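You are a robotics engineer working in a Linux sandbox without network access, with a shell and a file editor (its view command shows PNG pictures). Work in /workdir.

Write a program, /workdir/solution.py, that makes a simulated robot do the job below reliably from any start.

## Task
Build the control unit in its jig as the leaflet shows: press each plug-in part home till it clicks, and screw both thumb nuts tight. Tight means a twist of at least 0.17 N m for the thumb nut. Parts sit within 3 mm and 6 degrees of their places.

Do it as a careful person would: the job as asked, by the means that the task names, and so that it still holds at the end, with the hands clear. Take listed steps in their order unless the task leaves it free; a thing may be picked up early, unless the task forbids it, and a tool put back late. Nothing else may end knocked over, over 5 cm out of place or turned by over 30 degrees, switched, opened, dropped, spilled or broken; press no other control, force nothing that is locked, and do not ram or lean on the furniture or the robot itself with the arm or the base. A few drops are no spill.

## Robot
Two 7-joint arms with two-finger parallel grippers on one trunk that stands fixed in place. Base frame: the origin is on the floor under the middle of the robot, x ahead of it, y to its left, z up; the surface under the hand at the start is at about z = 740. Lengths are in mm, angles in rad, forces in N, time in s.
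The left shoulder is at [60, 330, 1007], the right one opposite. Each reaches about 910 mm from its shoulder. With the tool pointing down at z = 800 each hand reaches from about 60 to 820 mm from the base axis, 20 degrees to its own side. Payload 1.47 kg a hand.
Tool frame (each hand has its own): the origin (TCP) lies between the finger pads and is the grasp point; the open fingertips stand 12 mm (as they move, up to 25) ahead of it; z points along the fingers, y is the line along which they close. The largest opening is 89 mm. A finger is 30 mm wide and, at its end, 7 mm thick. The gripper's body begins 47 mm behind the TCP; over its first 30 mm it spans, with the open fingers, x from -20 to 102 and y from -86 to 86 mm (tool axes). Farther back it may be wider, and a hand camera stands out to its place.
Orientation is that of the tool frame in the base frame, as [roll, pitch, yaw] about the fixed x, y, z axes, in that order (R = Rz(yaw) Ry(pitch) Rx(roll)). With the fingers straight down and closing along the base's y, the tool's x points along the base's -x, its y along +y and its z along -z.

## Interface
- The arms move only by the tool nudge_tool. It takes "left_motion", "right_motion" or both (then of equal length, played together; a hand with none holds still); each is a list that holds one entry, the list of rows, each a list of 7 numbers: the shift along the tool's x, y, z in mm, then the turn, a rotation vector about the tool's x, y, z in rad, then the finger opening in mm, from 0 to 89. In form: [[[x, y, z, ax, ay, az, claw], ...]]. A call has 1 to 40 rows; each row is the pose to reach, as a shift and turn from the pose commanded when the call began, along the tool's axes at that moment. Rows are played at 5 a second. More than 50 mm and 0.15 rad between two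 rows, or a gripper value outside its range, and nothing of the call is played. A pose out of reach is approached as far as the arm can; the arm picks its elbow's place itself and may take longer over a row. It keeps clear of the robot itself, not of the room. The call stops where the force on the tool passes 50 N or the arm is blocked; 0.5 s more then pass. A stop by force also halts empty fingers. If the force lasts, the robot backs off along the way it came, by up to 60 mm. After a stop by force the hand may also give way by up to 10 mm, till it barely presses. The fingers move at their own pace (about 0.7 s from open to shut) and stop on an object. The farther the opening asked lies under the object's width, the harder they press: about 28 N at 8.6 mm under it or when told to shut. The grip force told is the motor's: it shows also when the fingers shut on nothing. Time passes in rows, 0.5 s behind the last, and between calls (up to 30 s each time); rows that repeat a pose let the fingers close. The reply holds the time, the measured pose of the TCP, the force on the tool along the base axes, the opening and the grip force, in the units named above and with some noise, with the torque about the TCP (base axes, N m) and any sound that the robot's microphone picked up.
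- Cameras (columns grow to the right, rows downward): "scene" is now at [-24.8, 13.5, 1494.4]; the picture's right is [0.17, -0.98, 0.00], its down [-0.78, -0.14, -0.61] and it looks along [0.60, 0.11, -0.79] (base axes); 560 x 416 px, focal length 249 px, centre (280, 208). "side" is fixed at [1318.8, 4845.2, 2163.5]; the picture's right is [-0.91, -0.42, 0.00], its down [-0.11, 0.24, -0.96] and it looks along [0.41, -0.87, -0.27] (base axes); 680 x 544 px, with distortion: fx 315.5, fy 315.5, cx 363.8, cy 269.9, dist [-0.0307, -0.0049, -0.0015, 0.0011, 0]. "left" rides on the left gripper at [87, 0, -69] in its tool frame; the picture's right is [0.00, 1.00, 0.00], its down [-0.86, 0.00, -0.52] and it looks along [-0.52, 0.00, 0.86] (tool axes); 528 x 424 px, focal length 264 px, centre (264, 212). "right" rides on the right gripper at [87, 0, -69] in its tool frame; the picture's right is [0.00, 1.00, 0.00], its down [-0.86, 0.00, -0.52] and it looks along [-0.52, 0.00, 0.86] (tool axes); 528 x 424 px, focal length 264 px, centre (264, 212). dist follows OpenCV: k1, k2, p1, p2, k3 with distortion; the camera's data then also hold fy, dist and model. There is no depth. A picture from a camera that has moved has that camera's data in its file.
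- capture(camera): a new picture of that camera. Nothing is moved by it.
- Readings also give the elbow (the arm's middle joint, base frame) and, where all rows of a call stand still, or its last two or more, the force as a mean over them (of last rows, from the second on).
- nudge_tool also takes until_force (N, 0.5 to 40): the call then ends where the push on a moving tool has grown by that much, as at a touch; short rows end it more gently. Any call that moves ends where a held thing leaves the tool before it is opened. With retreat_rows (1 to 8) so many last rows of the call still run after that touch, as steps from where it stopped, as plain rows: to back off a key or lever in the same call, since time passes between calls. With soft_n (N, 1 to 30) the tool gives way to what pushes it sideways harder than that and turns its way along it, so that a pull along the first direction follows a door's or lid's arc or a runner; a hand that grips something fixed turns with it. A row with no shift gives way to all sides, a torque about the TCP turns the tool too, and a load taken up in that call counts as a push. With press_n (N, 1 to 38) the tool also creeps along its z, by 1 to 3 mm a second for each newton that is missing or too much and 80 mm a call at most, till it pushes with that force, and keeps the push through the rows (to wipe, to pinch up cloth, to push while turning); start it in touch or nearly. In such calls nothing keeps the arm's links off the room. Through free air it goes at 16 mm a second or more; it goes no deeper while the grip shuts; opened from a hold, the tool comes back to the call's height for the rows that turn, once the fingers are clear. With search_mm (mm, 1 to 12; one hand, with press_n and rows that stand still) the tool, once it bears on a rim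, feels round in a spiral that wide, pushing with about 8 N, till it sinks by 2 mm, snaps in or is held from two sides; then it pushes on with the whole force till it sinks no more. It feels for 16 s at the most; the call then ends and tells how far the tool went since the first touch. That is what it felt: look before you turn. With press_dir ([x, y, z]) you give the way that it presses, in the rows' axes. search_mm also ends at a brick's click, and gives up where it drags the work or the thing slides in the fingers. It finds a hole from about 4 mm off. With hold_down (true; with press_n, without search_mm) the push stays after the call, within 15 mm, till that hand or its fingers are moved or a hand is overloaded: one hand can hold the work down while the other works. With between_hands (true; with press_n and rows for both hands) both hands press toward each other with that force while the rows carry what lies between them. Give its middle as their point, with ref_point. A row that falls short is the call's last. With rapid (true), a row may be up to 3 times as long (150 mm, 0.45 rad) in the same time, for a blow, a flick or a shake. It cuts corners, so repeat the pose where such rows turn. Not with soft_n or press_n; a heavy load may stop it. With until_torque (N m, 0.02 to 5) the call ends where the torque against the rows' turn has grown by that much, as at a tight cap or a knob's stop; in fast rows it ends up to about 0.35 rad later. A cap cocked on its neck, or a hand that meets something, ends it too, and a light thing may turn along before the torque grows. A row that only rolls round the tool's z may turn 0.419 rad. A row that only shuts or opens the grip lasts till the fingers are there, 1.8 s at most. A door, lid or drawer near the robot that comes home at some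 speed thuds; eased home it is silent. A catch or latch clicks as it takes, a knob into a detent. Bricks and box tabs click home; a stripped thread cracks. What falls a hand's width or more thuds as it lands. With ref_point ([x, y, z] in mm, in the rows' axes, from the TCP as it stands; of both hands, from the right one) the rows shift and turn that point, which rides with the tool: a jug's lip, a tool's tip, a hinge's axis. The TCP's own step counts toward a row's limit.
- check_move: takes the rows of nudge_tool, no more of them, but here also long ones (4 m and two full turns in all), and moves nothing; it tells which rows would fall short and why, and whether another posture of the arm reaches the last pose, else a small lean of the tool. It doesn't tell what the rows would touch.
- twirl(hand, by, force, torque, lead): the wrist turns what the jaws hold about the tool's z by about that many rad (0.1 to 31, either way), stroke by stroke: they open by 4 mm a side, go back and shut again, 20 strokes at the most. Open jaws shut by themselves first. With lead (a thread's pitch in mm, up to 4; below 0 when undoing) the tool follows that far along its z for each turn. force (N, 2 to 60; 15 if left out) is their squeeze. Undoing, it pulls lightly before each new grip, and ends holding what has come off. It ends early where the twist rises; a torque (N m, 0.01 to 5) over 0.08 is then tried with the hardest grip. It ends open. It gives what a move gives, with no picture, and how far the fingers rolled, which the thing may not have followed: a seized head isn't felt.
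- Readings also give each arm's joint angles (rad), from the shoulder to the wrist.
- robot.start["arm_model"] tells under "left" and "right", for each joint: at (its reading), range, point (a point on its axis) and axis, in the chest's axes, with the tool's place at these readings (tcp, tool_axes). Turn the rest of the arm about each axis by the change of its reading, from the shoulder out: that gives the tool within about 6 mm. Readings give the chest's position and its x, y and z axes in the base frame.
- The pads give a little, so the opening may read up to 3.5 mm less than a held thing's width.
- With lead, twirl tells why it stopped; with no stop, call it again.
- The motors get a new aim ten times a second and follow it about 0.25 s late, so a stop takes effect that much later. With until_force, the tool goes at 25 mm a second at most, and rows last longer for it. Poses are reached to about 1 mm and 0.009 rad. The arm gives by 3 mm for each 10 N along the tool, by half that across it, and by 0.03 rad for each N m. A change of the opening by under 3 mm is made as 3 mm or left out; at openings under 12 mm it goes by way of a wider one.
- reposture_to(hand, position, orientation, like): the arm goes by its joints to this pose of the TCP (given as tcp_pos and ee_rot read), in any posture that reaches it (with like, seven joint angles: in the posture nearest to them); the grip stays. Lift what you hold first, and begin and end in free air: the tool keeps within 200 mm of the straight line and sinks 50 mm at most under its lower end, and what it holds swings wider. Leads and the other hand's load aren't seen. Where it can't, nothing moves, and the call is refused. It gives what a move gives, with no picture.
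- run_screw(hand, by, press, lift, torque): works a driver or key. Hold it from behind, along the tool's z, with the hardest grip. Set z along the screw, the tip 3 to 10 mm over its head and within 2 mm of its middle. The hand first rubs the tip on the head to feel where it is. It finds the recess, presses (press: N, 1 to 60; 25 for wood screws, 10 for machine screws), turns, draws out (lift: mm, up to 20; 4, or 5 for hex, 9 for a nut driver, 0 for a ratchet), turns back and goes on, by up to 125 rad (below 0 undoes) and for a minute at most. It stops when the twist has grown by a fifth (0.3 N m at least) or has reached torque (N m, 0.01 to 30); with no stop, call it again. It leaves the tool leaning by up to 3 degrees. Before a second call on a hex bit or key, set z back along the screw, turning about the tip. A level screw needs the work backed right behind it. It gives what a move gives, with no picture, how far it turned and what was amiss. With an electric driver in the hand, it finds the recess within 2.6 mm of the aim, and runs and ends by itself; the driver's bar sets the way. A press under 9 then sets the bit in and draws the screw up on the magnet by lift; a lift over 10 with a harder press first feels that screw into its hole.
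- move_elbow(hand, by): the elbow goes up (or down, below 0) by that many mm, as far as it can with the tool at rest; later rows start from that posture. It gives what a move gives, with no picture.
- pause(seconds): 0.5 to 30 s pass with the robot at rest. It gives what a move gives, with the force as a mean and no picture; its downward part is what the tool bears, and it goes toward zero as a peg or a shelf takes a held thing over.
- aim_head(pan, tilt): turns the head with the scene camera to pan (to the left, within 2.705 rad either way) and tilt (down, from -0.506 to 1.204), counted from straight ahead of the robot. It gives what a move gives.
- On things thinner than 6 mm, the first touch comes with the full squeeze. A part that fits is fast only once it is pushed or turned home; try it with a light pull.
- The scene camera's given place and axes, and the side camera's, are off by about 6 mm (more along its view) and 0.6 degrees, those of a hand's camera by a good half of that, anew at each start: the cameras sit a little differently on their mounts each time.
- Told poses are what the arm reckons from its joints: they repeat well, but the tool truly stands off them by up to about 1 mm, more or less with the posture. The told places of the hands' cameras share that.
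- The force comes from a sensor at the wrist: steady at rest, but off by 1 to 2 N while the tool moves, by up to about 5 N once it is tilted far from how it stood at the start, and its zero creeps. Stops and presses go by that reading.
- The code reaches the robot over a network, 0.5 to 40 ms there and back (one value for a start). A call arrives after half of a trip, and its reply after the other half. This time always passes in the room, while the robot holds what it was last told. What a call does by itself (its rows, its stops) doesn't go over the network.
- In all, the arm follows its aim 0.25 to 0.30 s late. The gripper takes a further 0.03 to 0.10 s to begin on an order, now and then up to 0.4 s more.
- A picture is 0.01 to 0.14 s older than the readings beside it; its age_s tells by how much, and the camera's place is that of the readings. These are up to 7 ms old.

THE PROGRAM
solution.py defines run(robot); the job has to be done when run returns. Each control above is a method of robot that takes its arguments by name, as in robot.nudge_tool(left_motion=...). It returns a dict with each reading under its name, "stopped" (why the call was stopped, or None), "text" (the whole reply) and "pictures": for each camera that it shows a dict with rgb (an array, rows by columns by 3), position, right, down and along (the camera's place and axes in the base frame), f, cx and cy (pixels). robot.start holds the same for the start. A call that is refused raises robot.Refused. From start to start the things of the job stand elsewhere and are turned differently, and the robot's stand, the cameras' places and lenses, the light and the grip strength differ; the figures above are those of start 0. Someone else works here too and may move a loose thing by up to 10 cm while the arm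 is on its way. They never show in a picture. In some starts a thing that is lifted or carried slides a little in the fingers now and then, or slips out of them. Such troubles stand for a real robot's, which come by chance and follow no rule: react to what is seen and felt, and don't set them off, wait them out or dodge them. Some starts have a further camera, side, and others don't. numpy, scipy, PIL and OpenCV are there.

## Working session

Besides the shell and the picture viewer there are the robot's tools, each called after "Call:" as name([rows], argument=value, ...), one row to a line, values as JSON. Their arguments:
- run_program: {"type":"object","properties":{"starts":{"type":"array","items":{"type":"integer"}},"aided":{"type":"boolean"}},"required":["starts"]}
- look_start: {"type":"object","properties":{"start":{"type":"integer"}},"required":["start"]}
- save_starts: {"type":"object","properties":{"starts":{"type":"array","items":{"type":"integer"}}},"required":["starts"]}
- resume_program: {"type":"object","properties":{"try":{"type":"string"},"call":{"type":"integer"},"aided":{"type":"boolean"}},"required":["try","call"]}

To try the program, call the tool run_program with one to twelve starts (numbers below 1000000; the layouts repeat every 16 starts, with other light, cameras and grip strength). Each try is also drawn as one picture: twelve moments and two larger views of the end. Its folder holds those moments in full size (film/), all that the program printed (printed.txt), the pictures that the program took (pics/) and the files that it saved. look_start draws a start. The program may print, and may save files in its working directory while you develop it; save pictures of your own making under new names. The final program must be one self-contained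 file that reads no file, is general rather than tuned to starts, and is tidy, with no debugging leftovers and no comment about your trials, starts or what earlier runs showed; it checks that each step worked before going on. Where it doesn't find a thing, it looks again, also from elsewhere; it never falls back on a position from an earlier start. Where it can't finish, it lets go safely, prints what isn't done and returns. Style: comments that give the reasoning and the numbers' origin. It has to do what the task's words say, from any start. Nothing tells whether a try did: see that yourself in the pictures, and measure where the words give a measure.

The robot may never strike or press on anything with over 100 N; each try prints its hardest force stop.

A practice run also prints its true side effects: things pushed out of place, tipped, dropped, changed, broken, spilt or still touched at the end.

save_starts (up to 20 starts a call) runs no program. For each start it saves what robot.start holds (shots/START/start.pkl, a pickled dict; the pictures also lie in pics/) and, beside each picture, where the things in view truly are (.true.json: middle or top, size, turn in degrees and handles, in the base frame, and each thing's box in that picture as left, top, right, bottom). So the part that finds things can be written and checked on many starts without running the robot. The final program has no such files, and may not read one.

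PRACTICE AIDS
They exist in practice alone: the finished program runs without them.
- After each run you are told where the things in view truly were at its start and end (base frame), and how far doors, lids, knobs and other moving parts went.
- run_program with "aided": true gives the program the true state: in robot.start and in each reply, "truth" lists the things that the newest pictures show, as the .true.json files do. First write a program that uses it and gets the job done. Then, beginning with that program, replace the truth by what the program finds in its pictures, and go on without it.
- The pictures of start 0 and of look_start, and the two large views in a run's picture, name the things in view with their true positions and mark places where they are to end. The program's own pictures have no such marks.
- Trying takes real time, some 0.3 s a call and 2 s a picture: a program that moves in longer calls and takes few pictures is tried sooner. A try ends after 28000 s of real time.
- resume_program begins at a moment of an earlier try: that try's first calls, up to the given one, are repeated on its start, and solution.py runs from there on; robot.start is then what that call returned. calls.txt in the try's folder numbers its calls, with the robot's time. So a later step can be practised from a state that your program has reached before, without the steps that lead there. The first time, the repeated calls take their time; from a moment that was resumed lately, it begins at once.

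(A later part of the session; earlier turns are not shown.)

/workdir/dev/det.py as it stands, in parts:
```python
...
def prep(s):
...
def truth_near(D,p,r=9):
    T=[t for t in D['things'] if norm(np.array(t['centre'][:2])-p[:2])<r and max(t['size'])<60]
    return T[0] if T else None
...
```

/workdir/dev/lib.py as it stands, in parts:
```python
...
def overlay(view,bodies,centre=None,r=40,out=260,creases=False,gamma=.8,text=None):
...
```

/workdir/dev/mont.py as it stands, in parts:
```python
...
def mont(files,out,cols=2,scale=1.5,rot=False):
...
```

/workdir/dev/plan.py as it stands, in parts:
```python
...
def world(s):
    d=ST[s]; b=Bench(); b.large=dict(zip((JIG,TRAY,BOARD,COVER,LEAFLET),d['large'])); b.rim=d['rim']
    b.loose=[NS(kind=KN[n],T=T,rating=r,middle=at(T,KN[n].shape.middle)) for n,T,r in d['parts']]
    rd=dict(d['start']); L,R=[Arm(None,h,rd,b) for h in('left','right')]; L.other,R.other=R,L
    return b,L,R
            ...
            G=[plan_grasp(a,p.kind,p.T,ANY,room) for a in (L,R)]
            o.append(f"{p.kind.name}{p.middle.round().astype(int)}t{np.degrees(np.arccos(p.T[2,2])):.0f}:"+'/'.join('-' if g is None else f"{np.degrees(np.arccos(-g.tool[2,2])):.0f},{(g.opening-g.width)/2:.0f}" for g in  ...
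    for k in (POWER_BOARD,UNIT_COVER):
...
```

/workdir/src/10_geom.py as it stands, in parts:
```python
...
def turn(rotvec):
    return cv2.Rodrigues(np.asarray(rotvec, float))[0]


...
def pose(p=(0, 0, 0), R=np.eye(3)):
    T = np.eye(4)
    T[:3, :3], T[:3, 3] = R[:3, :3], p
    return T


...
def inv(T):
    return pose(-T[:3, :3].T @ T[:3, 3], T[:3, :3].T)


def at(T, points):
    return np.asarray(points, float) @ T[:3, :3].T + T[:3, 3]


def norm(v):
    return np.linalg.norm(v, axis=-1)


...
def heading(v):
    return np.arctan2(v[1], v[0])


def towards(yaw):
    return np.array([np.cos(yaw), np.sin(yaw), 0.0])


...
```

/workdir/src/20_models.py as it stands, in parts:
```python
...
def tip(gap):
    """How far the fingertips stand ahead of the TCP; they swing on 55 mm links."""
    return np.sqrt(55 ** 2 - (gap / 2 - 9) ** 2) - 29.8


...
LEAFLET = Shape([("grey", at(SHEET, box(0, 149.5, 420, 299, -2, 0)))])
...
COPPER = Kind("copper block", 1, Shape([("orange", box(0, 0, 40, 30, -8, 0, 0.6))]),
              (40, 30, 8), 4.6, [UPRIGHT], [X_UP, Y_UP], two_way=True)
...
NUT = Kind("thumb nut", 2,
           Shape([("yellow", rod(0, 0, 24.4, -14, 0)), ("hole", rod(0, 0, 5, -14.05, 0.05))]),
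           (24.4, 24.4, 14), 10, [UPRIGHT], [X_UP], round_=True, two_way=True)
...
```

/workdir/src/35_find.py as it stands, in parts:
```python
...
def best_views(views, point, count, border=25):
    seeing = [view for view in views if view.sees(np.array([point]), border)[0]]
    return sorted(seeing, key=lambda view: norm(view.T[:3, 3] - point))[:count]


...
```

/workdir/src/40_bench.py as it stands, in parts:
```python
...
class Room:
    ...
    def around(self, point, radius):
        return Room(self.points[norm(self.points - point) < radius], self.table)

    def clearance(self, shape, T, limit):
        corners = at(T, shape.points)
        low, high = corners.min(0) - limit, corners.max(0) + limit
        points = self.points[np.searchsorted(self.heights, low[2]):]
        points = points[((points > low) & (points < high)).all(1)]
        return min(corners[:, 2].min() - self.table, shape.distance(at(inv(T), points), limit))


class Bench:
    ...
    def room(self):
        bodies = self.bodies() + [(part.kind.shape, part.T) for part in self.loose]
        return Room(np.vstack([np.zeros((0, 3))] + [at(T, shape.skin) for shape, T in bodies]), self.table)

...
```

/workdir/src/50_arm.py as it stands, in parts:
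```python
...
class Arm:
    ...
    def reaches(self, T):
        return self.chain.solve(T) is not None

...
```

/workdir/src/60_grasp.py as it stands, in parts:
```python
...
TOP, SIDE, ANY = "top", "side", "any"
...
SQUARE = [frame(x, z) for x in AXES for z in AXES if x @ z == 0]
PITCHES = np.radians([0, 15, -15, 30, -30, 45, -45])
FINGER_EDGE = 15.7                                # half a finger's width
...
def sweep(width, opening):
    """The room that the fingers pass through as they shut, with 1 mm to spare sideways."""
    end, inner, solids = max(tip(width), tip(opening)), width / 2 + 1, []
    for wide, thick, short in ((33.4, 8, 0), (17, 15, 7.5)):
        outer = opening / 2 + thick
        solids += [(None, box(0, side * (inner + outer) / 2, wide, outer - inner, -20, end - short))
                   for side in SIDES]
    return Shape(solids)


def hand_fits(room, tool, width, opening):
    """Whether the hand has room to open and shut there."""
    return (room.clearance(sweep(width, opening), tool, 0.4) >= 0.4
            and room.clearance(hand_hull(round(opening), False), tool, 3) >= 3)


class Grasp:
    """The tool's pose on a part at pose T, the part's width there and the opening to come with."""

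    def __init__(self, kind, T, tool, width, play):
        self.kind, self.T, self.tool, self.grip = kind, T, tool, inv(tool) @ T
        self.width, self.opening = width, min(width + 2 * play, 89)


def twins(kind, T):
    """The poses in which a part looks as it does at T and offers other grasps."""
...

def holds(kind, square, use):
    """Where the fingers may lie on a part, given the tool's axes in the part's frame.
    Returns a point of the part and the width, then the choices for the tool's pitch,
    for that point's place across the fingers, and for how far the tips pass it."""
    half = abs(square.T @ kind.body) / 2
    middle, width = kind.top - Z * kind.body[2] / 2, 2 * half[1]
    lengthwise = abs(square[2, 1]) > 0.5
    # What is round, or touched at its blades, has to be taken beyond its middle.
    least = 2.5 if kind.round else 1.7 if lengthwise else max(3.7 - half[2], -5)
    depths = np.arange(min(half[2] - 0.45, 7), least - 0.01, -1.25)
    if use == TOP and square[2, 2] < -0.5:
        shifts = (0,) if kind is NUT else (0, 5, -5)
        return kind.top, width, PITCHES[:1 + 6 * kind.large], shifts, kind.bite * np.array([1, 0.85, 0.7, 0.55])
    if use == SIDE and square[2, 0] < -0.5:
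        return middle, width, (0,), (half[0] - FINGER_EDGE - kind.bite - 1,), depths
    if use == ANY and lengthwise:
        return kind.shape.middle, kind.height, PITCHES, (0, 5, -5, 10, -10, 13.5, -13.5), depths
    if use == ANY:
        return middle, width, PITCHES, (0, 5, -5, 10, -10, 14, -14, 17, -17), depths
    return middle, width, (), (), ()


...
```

```bash
cd /workdir; cat > /tmp/h.py <<'E'
import sys; sys.path.insert(0,'/workdir/dev')
from det import *
from plan import world
ims=[]
for s,xy in ((32,(668,286)),(37,(556,93)),(41,(502,-23)),(42,(528,-71)),(42,(859,-160)),(44,(770,-21)),(44,(503,80)),(43,(615,62)),(38,(396,-95)),(39,(487,-43)),(47,(419,89)),(40,(537,-49)),(43,(539,-37)),(33,(820,-30)),(37,(803,-5))):
    D,V,b0=prep(s); b,L,R=world(s); p=min(b.loose,key=lambda p:norm(p.middle[:2]-xy)); t=truth_near(D,p.middle)
    print(s,p.kind.name,p.middle,round(p.rating,2),t and (t['name'],t['centre'],t['tilt']), at(inv(b.large[LEAFLET]),p.middle))
    v=best_views(V['left']+V['right'],p.middle,1,5)[0]
    ims.append(overlay(v,[(p.kind.shape,p.T)],p.middle,50,240,text=f'{s} {p.kind.name}'))
mont(ims,'/workdir/v/a.png',5,1)
print(L.chain.low,L.chain.high)
E
OMP_NUM_THREADS=1 python /tmp/h.py
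```

```text
32 green fuse [667.55 286.01 746.58] 0.56 ('green fuse', [668.0, 286.0, 746.0], 75) [-100.39 -107.65    6.58]
37 blue fuse [556.14  93.33 743.7 ] 0.69 ('blue fuse', [557.0, 94.0, 742.0], 90) [  85.05 -315.25    3.69]
41 blue fuse [502.18 -23.21 748.56] 0.55 ('blue fuse', [502.0, -25.0, 748.0], 90) [  94.53 -307.03    8.52]
42 green fuse [528.08 -70.98 748.48] 0.66 ('green fuse', [529.0, -72.0, 748.0], 90) [ 137.69 -315.14    8.48]
42 spacer [ 858.65 -159.68  753.19] 0.48 None [208.44  19.73  13.2 ]
44 green fuse [770.36 -21.19 742.45] 0.73 ('green fuse', [771.0, -22.0, 742.0], 90) [ 267.28 -123.22    2.47]
44 blue fuse [502.76  80.01 748.47] 0.81 ('blue fuse', [502.0, 81.0, 748.0], 90) [ 115.45 -365.71    8.5 ]
43 bus link [614.74  61.72 750.98] 0.54 ('bus link', [619.0, 62.0, 746.0], 90) [ 165.95 -132.09   10.92]
38 blue fuse [395.68 -94.82 750.04] 0.79 ('blue fuse', [396.0, -95.0, 748.0], 90) [ 202.72 -335.06   10.2 ]
39 yellow fuse [487.18 -43.4  750.37] 0.77 ('yellow fuse', [490.0, -42.0, 748.0], 90) [  79.55 -297.59   10.33]
47 capacitor [419.44  89.16 748.87] 0.63 ('blue capacitor', [417.0, 88.0, 749.0], 90) [ 218.92 -399.36    8.93]
40 thumb nut [536.61 -49.35 755.07] 0.62 ('thumb nut', [538.0, -49.0, 753.0], 0) [ 127.99 -280.1    15.01]
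43 capacitor [539.14 -37.06 754.96] 0.71 ('blue capacitor', [539.0, -38.0, 755.0], 90) [ 273.9  -193.88   14.86]
33 yellow fuse [820.09 -30.02 742.45] 1.0 ('yellow fuse', [819.0, -31.0, 742.0], 90) [199.74 -51.58   2.45]
37 green fuse [803.24  -4.75 742.45] 0.57 ('green fuse', [804.0, -6.0, 742.0], 90) [184.92 -68.86   2.46]
[-2.93 -1.9  -2.93  0.76 -2.93 -1.54 -2.93] [2.93 1.94 2.93 3.04 2.93 2.99 2.93]
```

View /workdir/v/a.png

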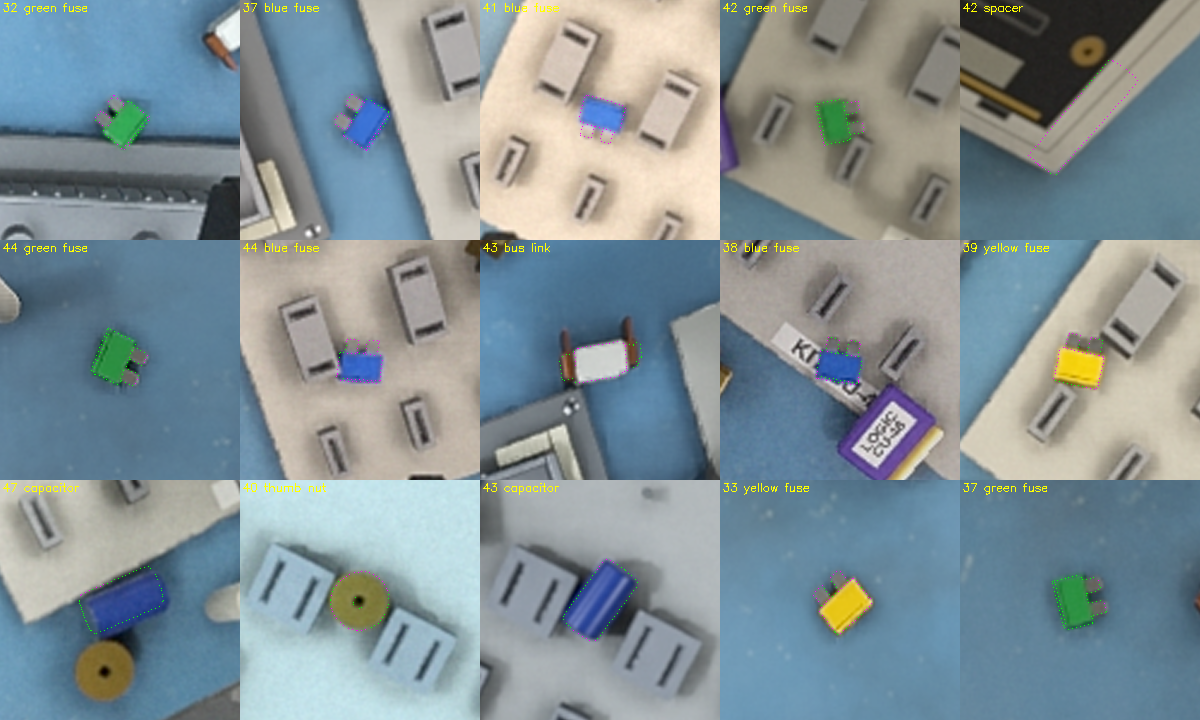

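```bash
cd /workdir; python - <<'E'
p='/workdir/src/60_grasp.py'; s=open(p).read()
s=s[:s.index('def holds(')]+'''@functools.lru_cache(None)
def holds(kind, square, use):
    """The ways to lay the fingers on a part, with the tool's axes along SQUARE[square]
    of the part's. Each is a cost, a pitch and the pose of the fingertips' middle, as
    seen from the middle of the part's body."""
    x_up, y_up, z_up = SQUARE[square][2].round()
    half = abs(SQUARE[square].T @ kind.body) / 2
    # Shift and depth place the tips' middle or, in a pitched grasp, their lower corner.
    pitches, shifts = PITCHES, np.arange(-18, 19, 3)
    depths = half[2] - np.array([0.45, 1.2, 2.2, 3.5, 5, 6.5, 8.5, 11, 14, 18, 22])
    if use == TOP and z_up < 0:
        depths = kind.bite * np.array([1, 0.85, 0.7, 0.55]) - half[2]
        if not kind.large:
            pitches, shifts = [0], [0] if kind is NUT else [0, 4, -4, 8, -8]
    elif use == SIDE and x_up < 0:
        pitches, shifts = [0], [FINGER_EDGE + kind.bite + 1 - half[0]]
    elif use != ANY:
        return []
    # The pads meet a face of the body, or only a line: a cylinder's flank, a blade's end.
    face, margin = half * [1, 0, 1], 0.0
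    if kind.round and not y_up:
        face, margin = half * abs(np.array([x_up, 0, z_up])), 1.5
    elif kind.round:
        face = 0.75 * face
    elif y_up and kind is not COPPER:
        face, margin = half * X, 0.4
    face = np.array(list(itertools.product(np.linspace(-0.9, 0.9, 9), [0], np.linspace(-0.9, 0.9, 9)))) * face
    found = []
    for pitch, shift, depth in itertools.product(pitches, shifts, depths[depths < 9]):
        tips = pose([shift, 0, depth], turn(pitch * Y)) @ pose(np.sign(pitch) * FINGER_EDGE * X)
        x, _, z = at(inv(tips), face).T           # the pads end 1 mm short of the finger's edges
        covered = (abs(x) < FINGER_EDGE - 1 - margin) & (z < -1 - margin)
        if covered.mean() >= 0.09:
            cost = 2 * abs(pitch) - np.log(covered.mean()) + abs(face[covered, 0].mean()) / 6
            found.append((cost + abs(shift) / 20, pitch, tips))
    return found


def plan_grasp(arm, kind, T, use, room, accept=lambda grasp: True):
    """The best grasp that the arm reaches and has room for, or None. Steep, square, deep
    and centred grasps with much play beside the part come first. A skewed grasp
    leaves it to the shutting fingers to turn the part."""
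    outward, choices, settings = towards(heading(T[:3, 3] - arm.chain.shoulder)), [], []
    skews = (0, 0.3, -0.3, 0.6, -0.6) if use == ANY else (0,)
    for twin, square, skew in itertools.product(twins(kind, T), range(len(SQUARE)), skews):
        R = SQUARE[square] @ turn(skew * Z)
        anchor = twin @ pose(kind.top - Z * kind.body[2] / 2, R)
        if anchor[2, 2] > -0.65 or skew and kind.round and abs(R[2, 2]) > 0.5:
            continue
        width = abs(R[:, 1]) @ kind.body
        if use == ANY:
            across = at(inv(anchor) @ twin, kind.shape.points)[:, 1]
            width, anchor = np.ptp(across).round(1), anchor @ pose(Y * (across.min() + across.max()) / 2)
        cost = 8 * (1 + anchor[2, 2]) + 7 * abs(skew) - 0.2 * anchor[:3, 0] @ outward
        choices += [(cost + extra + 8 / play, len(settings), pitch, tips, play)
                    for extra, pitch, tips in holds(kind, square, use) for play in (7, 4.5, 2.5, 1.5)]
        settings.append((twin, anchor, width))
    close, ruled_out = room.around(at(T, kind.top), 55 + kind.body.max()), set()
    for cost, setting, pitch, tips, play in sorted(choices, key=lambda choice: choice[0]):
        if (setting, pitch) in ruled_out:
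            continue
        twin, anchor, width = settings[setting]
        tool = anchor @ tips @ pose(-tip(width) * Z)
        if close.clearance(sweep(width, width + 2 * play), tool, 0.4) >= 0.4:
            grasp = Grasp(kind, twin, tool, width, play, cost)
            if (hand_fits(room, tool, width, grasp.opening) and arm.reaches(tool)
                    and arm.reaches(tool @ pose(-40 * Z)) and accept(grasp)):
                return grasp
            ruled_out.add((setting, pitch))
    return None
'''
s=s.replace('''    def __init__(self, kind, T, tool, width, play):
        self.kind, self.T, self.tool, self.grip = kind, T, tool, inv(tool) @ T
        self.width, self.opening = width, min(width + 2 * play, 89)''','''    def __init__(self, kind, T, tool, width, play, cost):
        self.kind, self.T, self.tool, self.grip = kind, T, tool, inv(tool) @ T
        self.width, self.opening, self.cost = width, min(width + 2 * play, 89), cost''')
s=s.replace("((33.4, 8, 0), (17, 15, 7.5))","((31.4, 7.6, 0), (15, 14.6, 7.5))").replace("shut, with 1 mm to spare sideways.","shut.")
open(p,'w').write(s)
p='/workdir/dev/plan.py'; s=open(p).read()
s=s.replace("""            o.append(f"{p.kind.name}""","""            if min([g.cost for g in G if g],default=99)>4.5: o.append(f"{p.kind.name}""").replace('''(g.opening-g.width)/2:.0f}"''','''(g.opening-g.width)/2:.1f},c{g.cost:.1f}"''')
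open(p,'w').write(s)
E
OMP_NUM_THREADS=1 python dev/plan.py
```

```text
32 | 18 | [4, 7] | 4.0s | green fuse[668 286 747]t77:21,4.5,c6.4/- | cover 15 w80.0
33 | 18 | [3, 7] | 4.7s | yellow fuse[820 -30 742]t90:-/45,7.0,c4.6 | cover 45 w80.0
34 | 18 | [6, 8] | 1.4s | cover 15 w80.0
35 | 17 | [3, 7] | 2.8s
36 | 18 | [3, 8] | 3.6s
37 | 18 | [3, 6] | 5.1s | green fuse[803  -5 742]t90:45,7.0,c4.5/30,7.0,c6.1 | blue fuse[556  93 744]t87:30,7.0,c6.1/30,7.0,c6.2 | cover 45 w80.0
38 | 18 | [2, 8] | 5.4s | blue fuse[396 -95 750]t90:31,7.0,c6.1/31,7.0,c6.2 | cover 15 w80.0
39 | 18 | [3, 9] | 3.8s
40 | 16 | [3, 6] | 4.8s
41 | 18 | [4, 7] | 4.9s | red fuse[674  -9 749]t95:-/5,7.0,c9.5 | cover 15 w15.0
42 | 18 | [1, 7] | 33.2s | green fuse[528 -71 748]t90:15,4.5,c6.7/15,2.5,c6.6 | spacer[ 859 -160  753]t67:-/55,2.5,c10.0 | cover 15 w80.0
43 | 17 | [4, 6] | 3.4s
44 | 18 | [3, 7] | 2.7s | green fuse[770 -21 742]t90:30,7.0,c6.1/30,7.0,c6.1 | cover 15 w80.0
45 | 17 | [3, 8] | 2.2s
46 | 18 | [5, 6] | 2.0s | yellow fuse[629 -90 746]t67:23,7.0,c5.4/14,7.0,c4.9 | cover 15 w80.0
47 | 17 | [4, 3] | 2.7s | cover 15 w80.0
```

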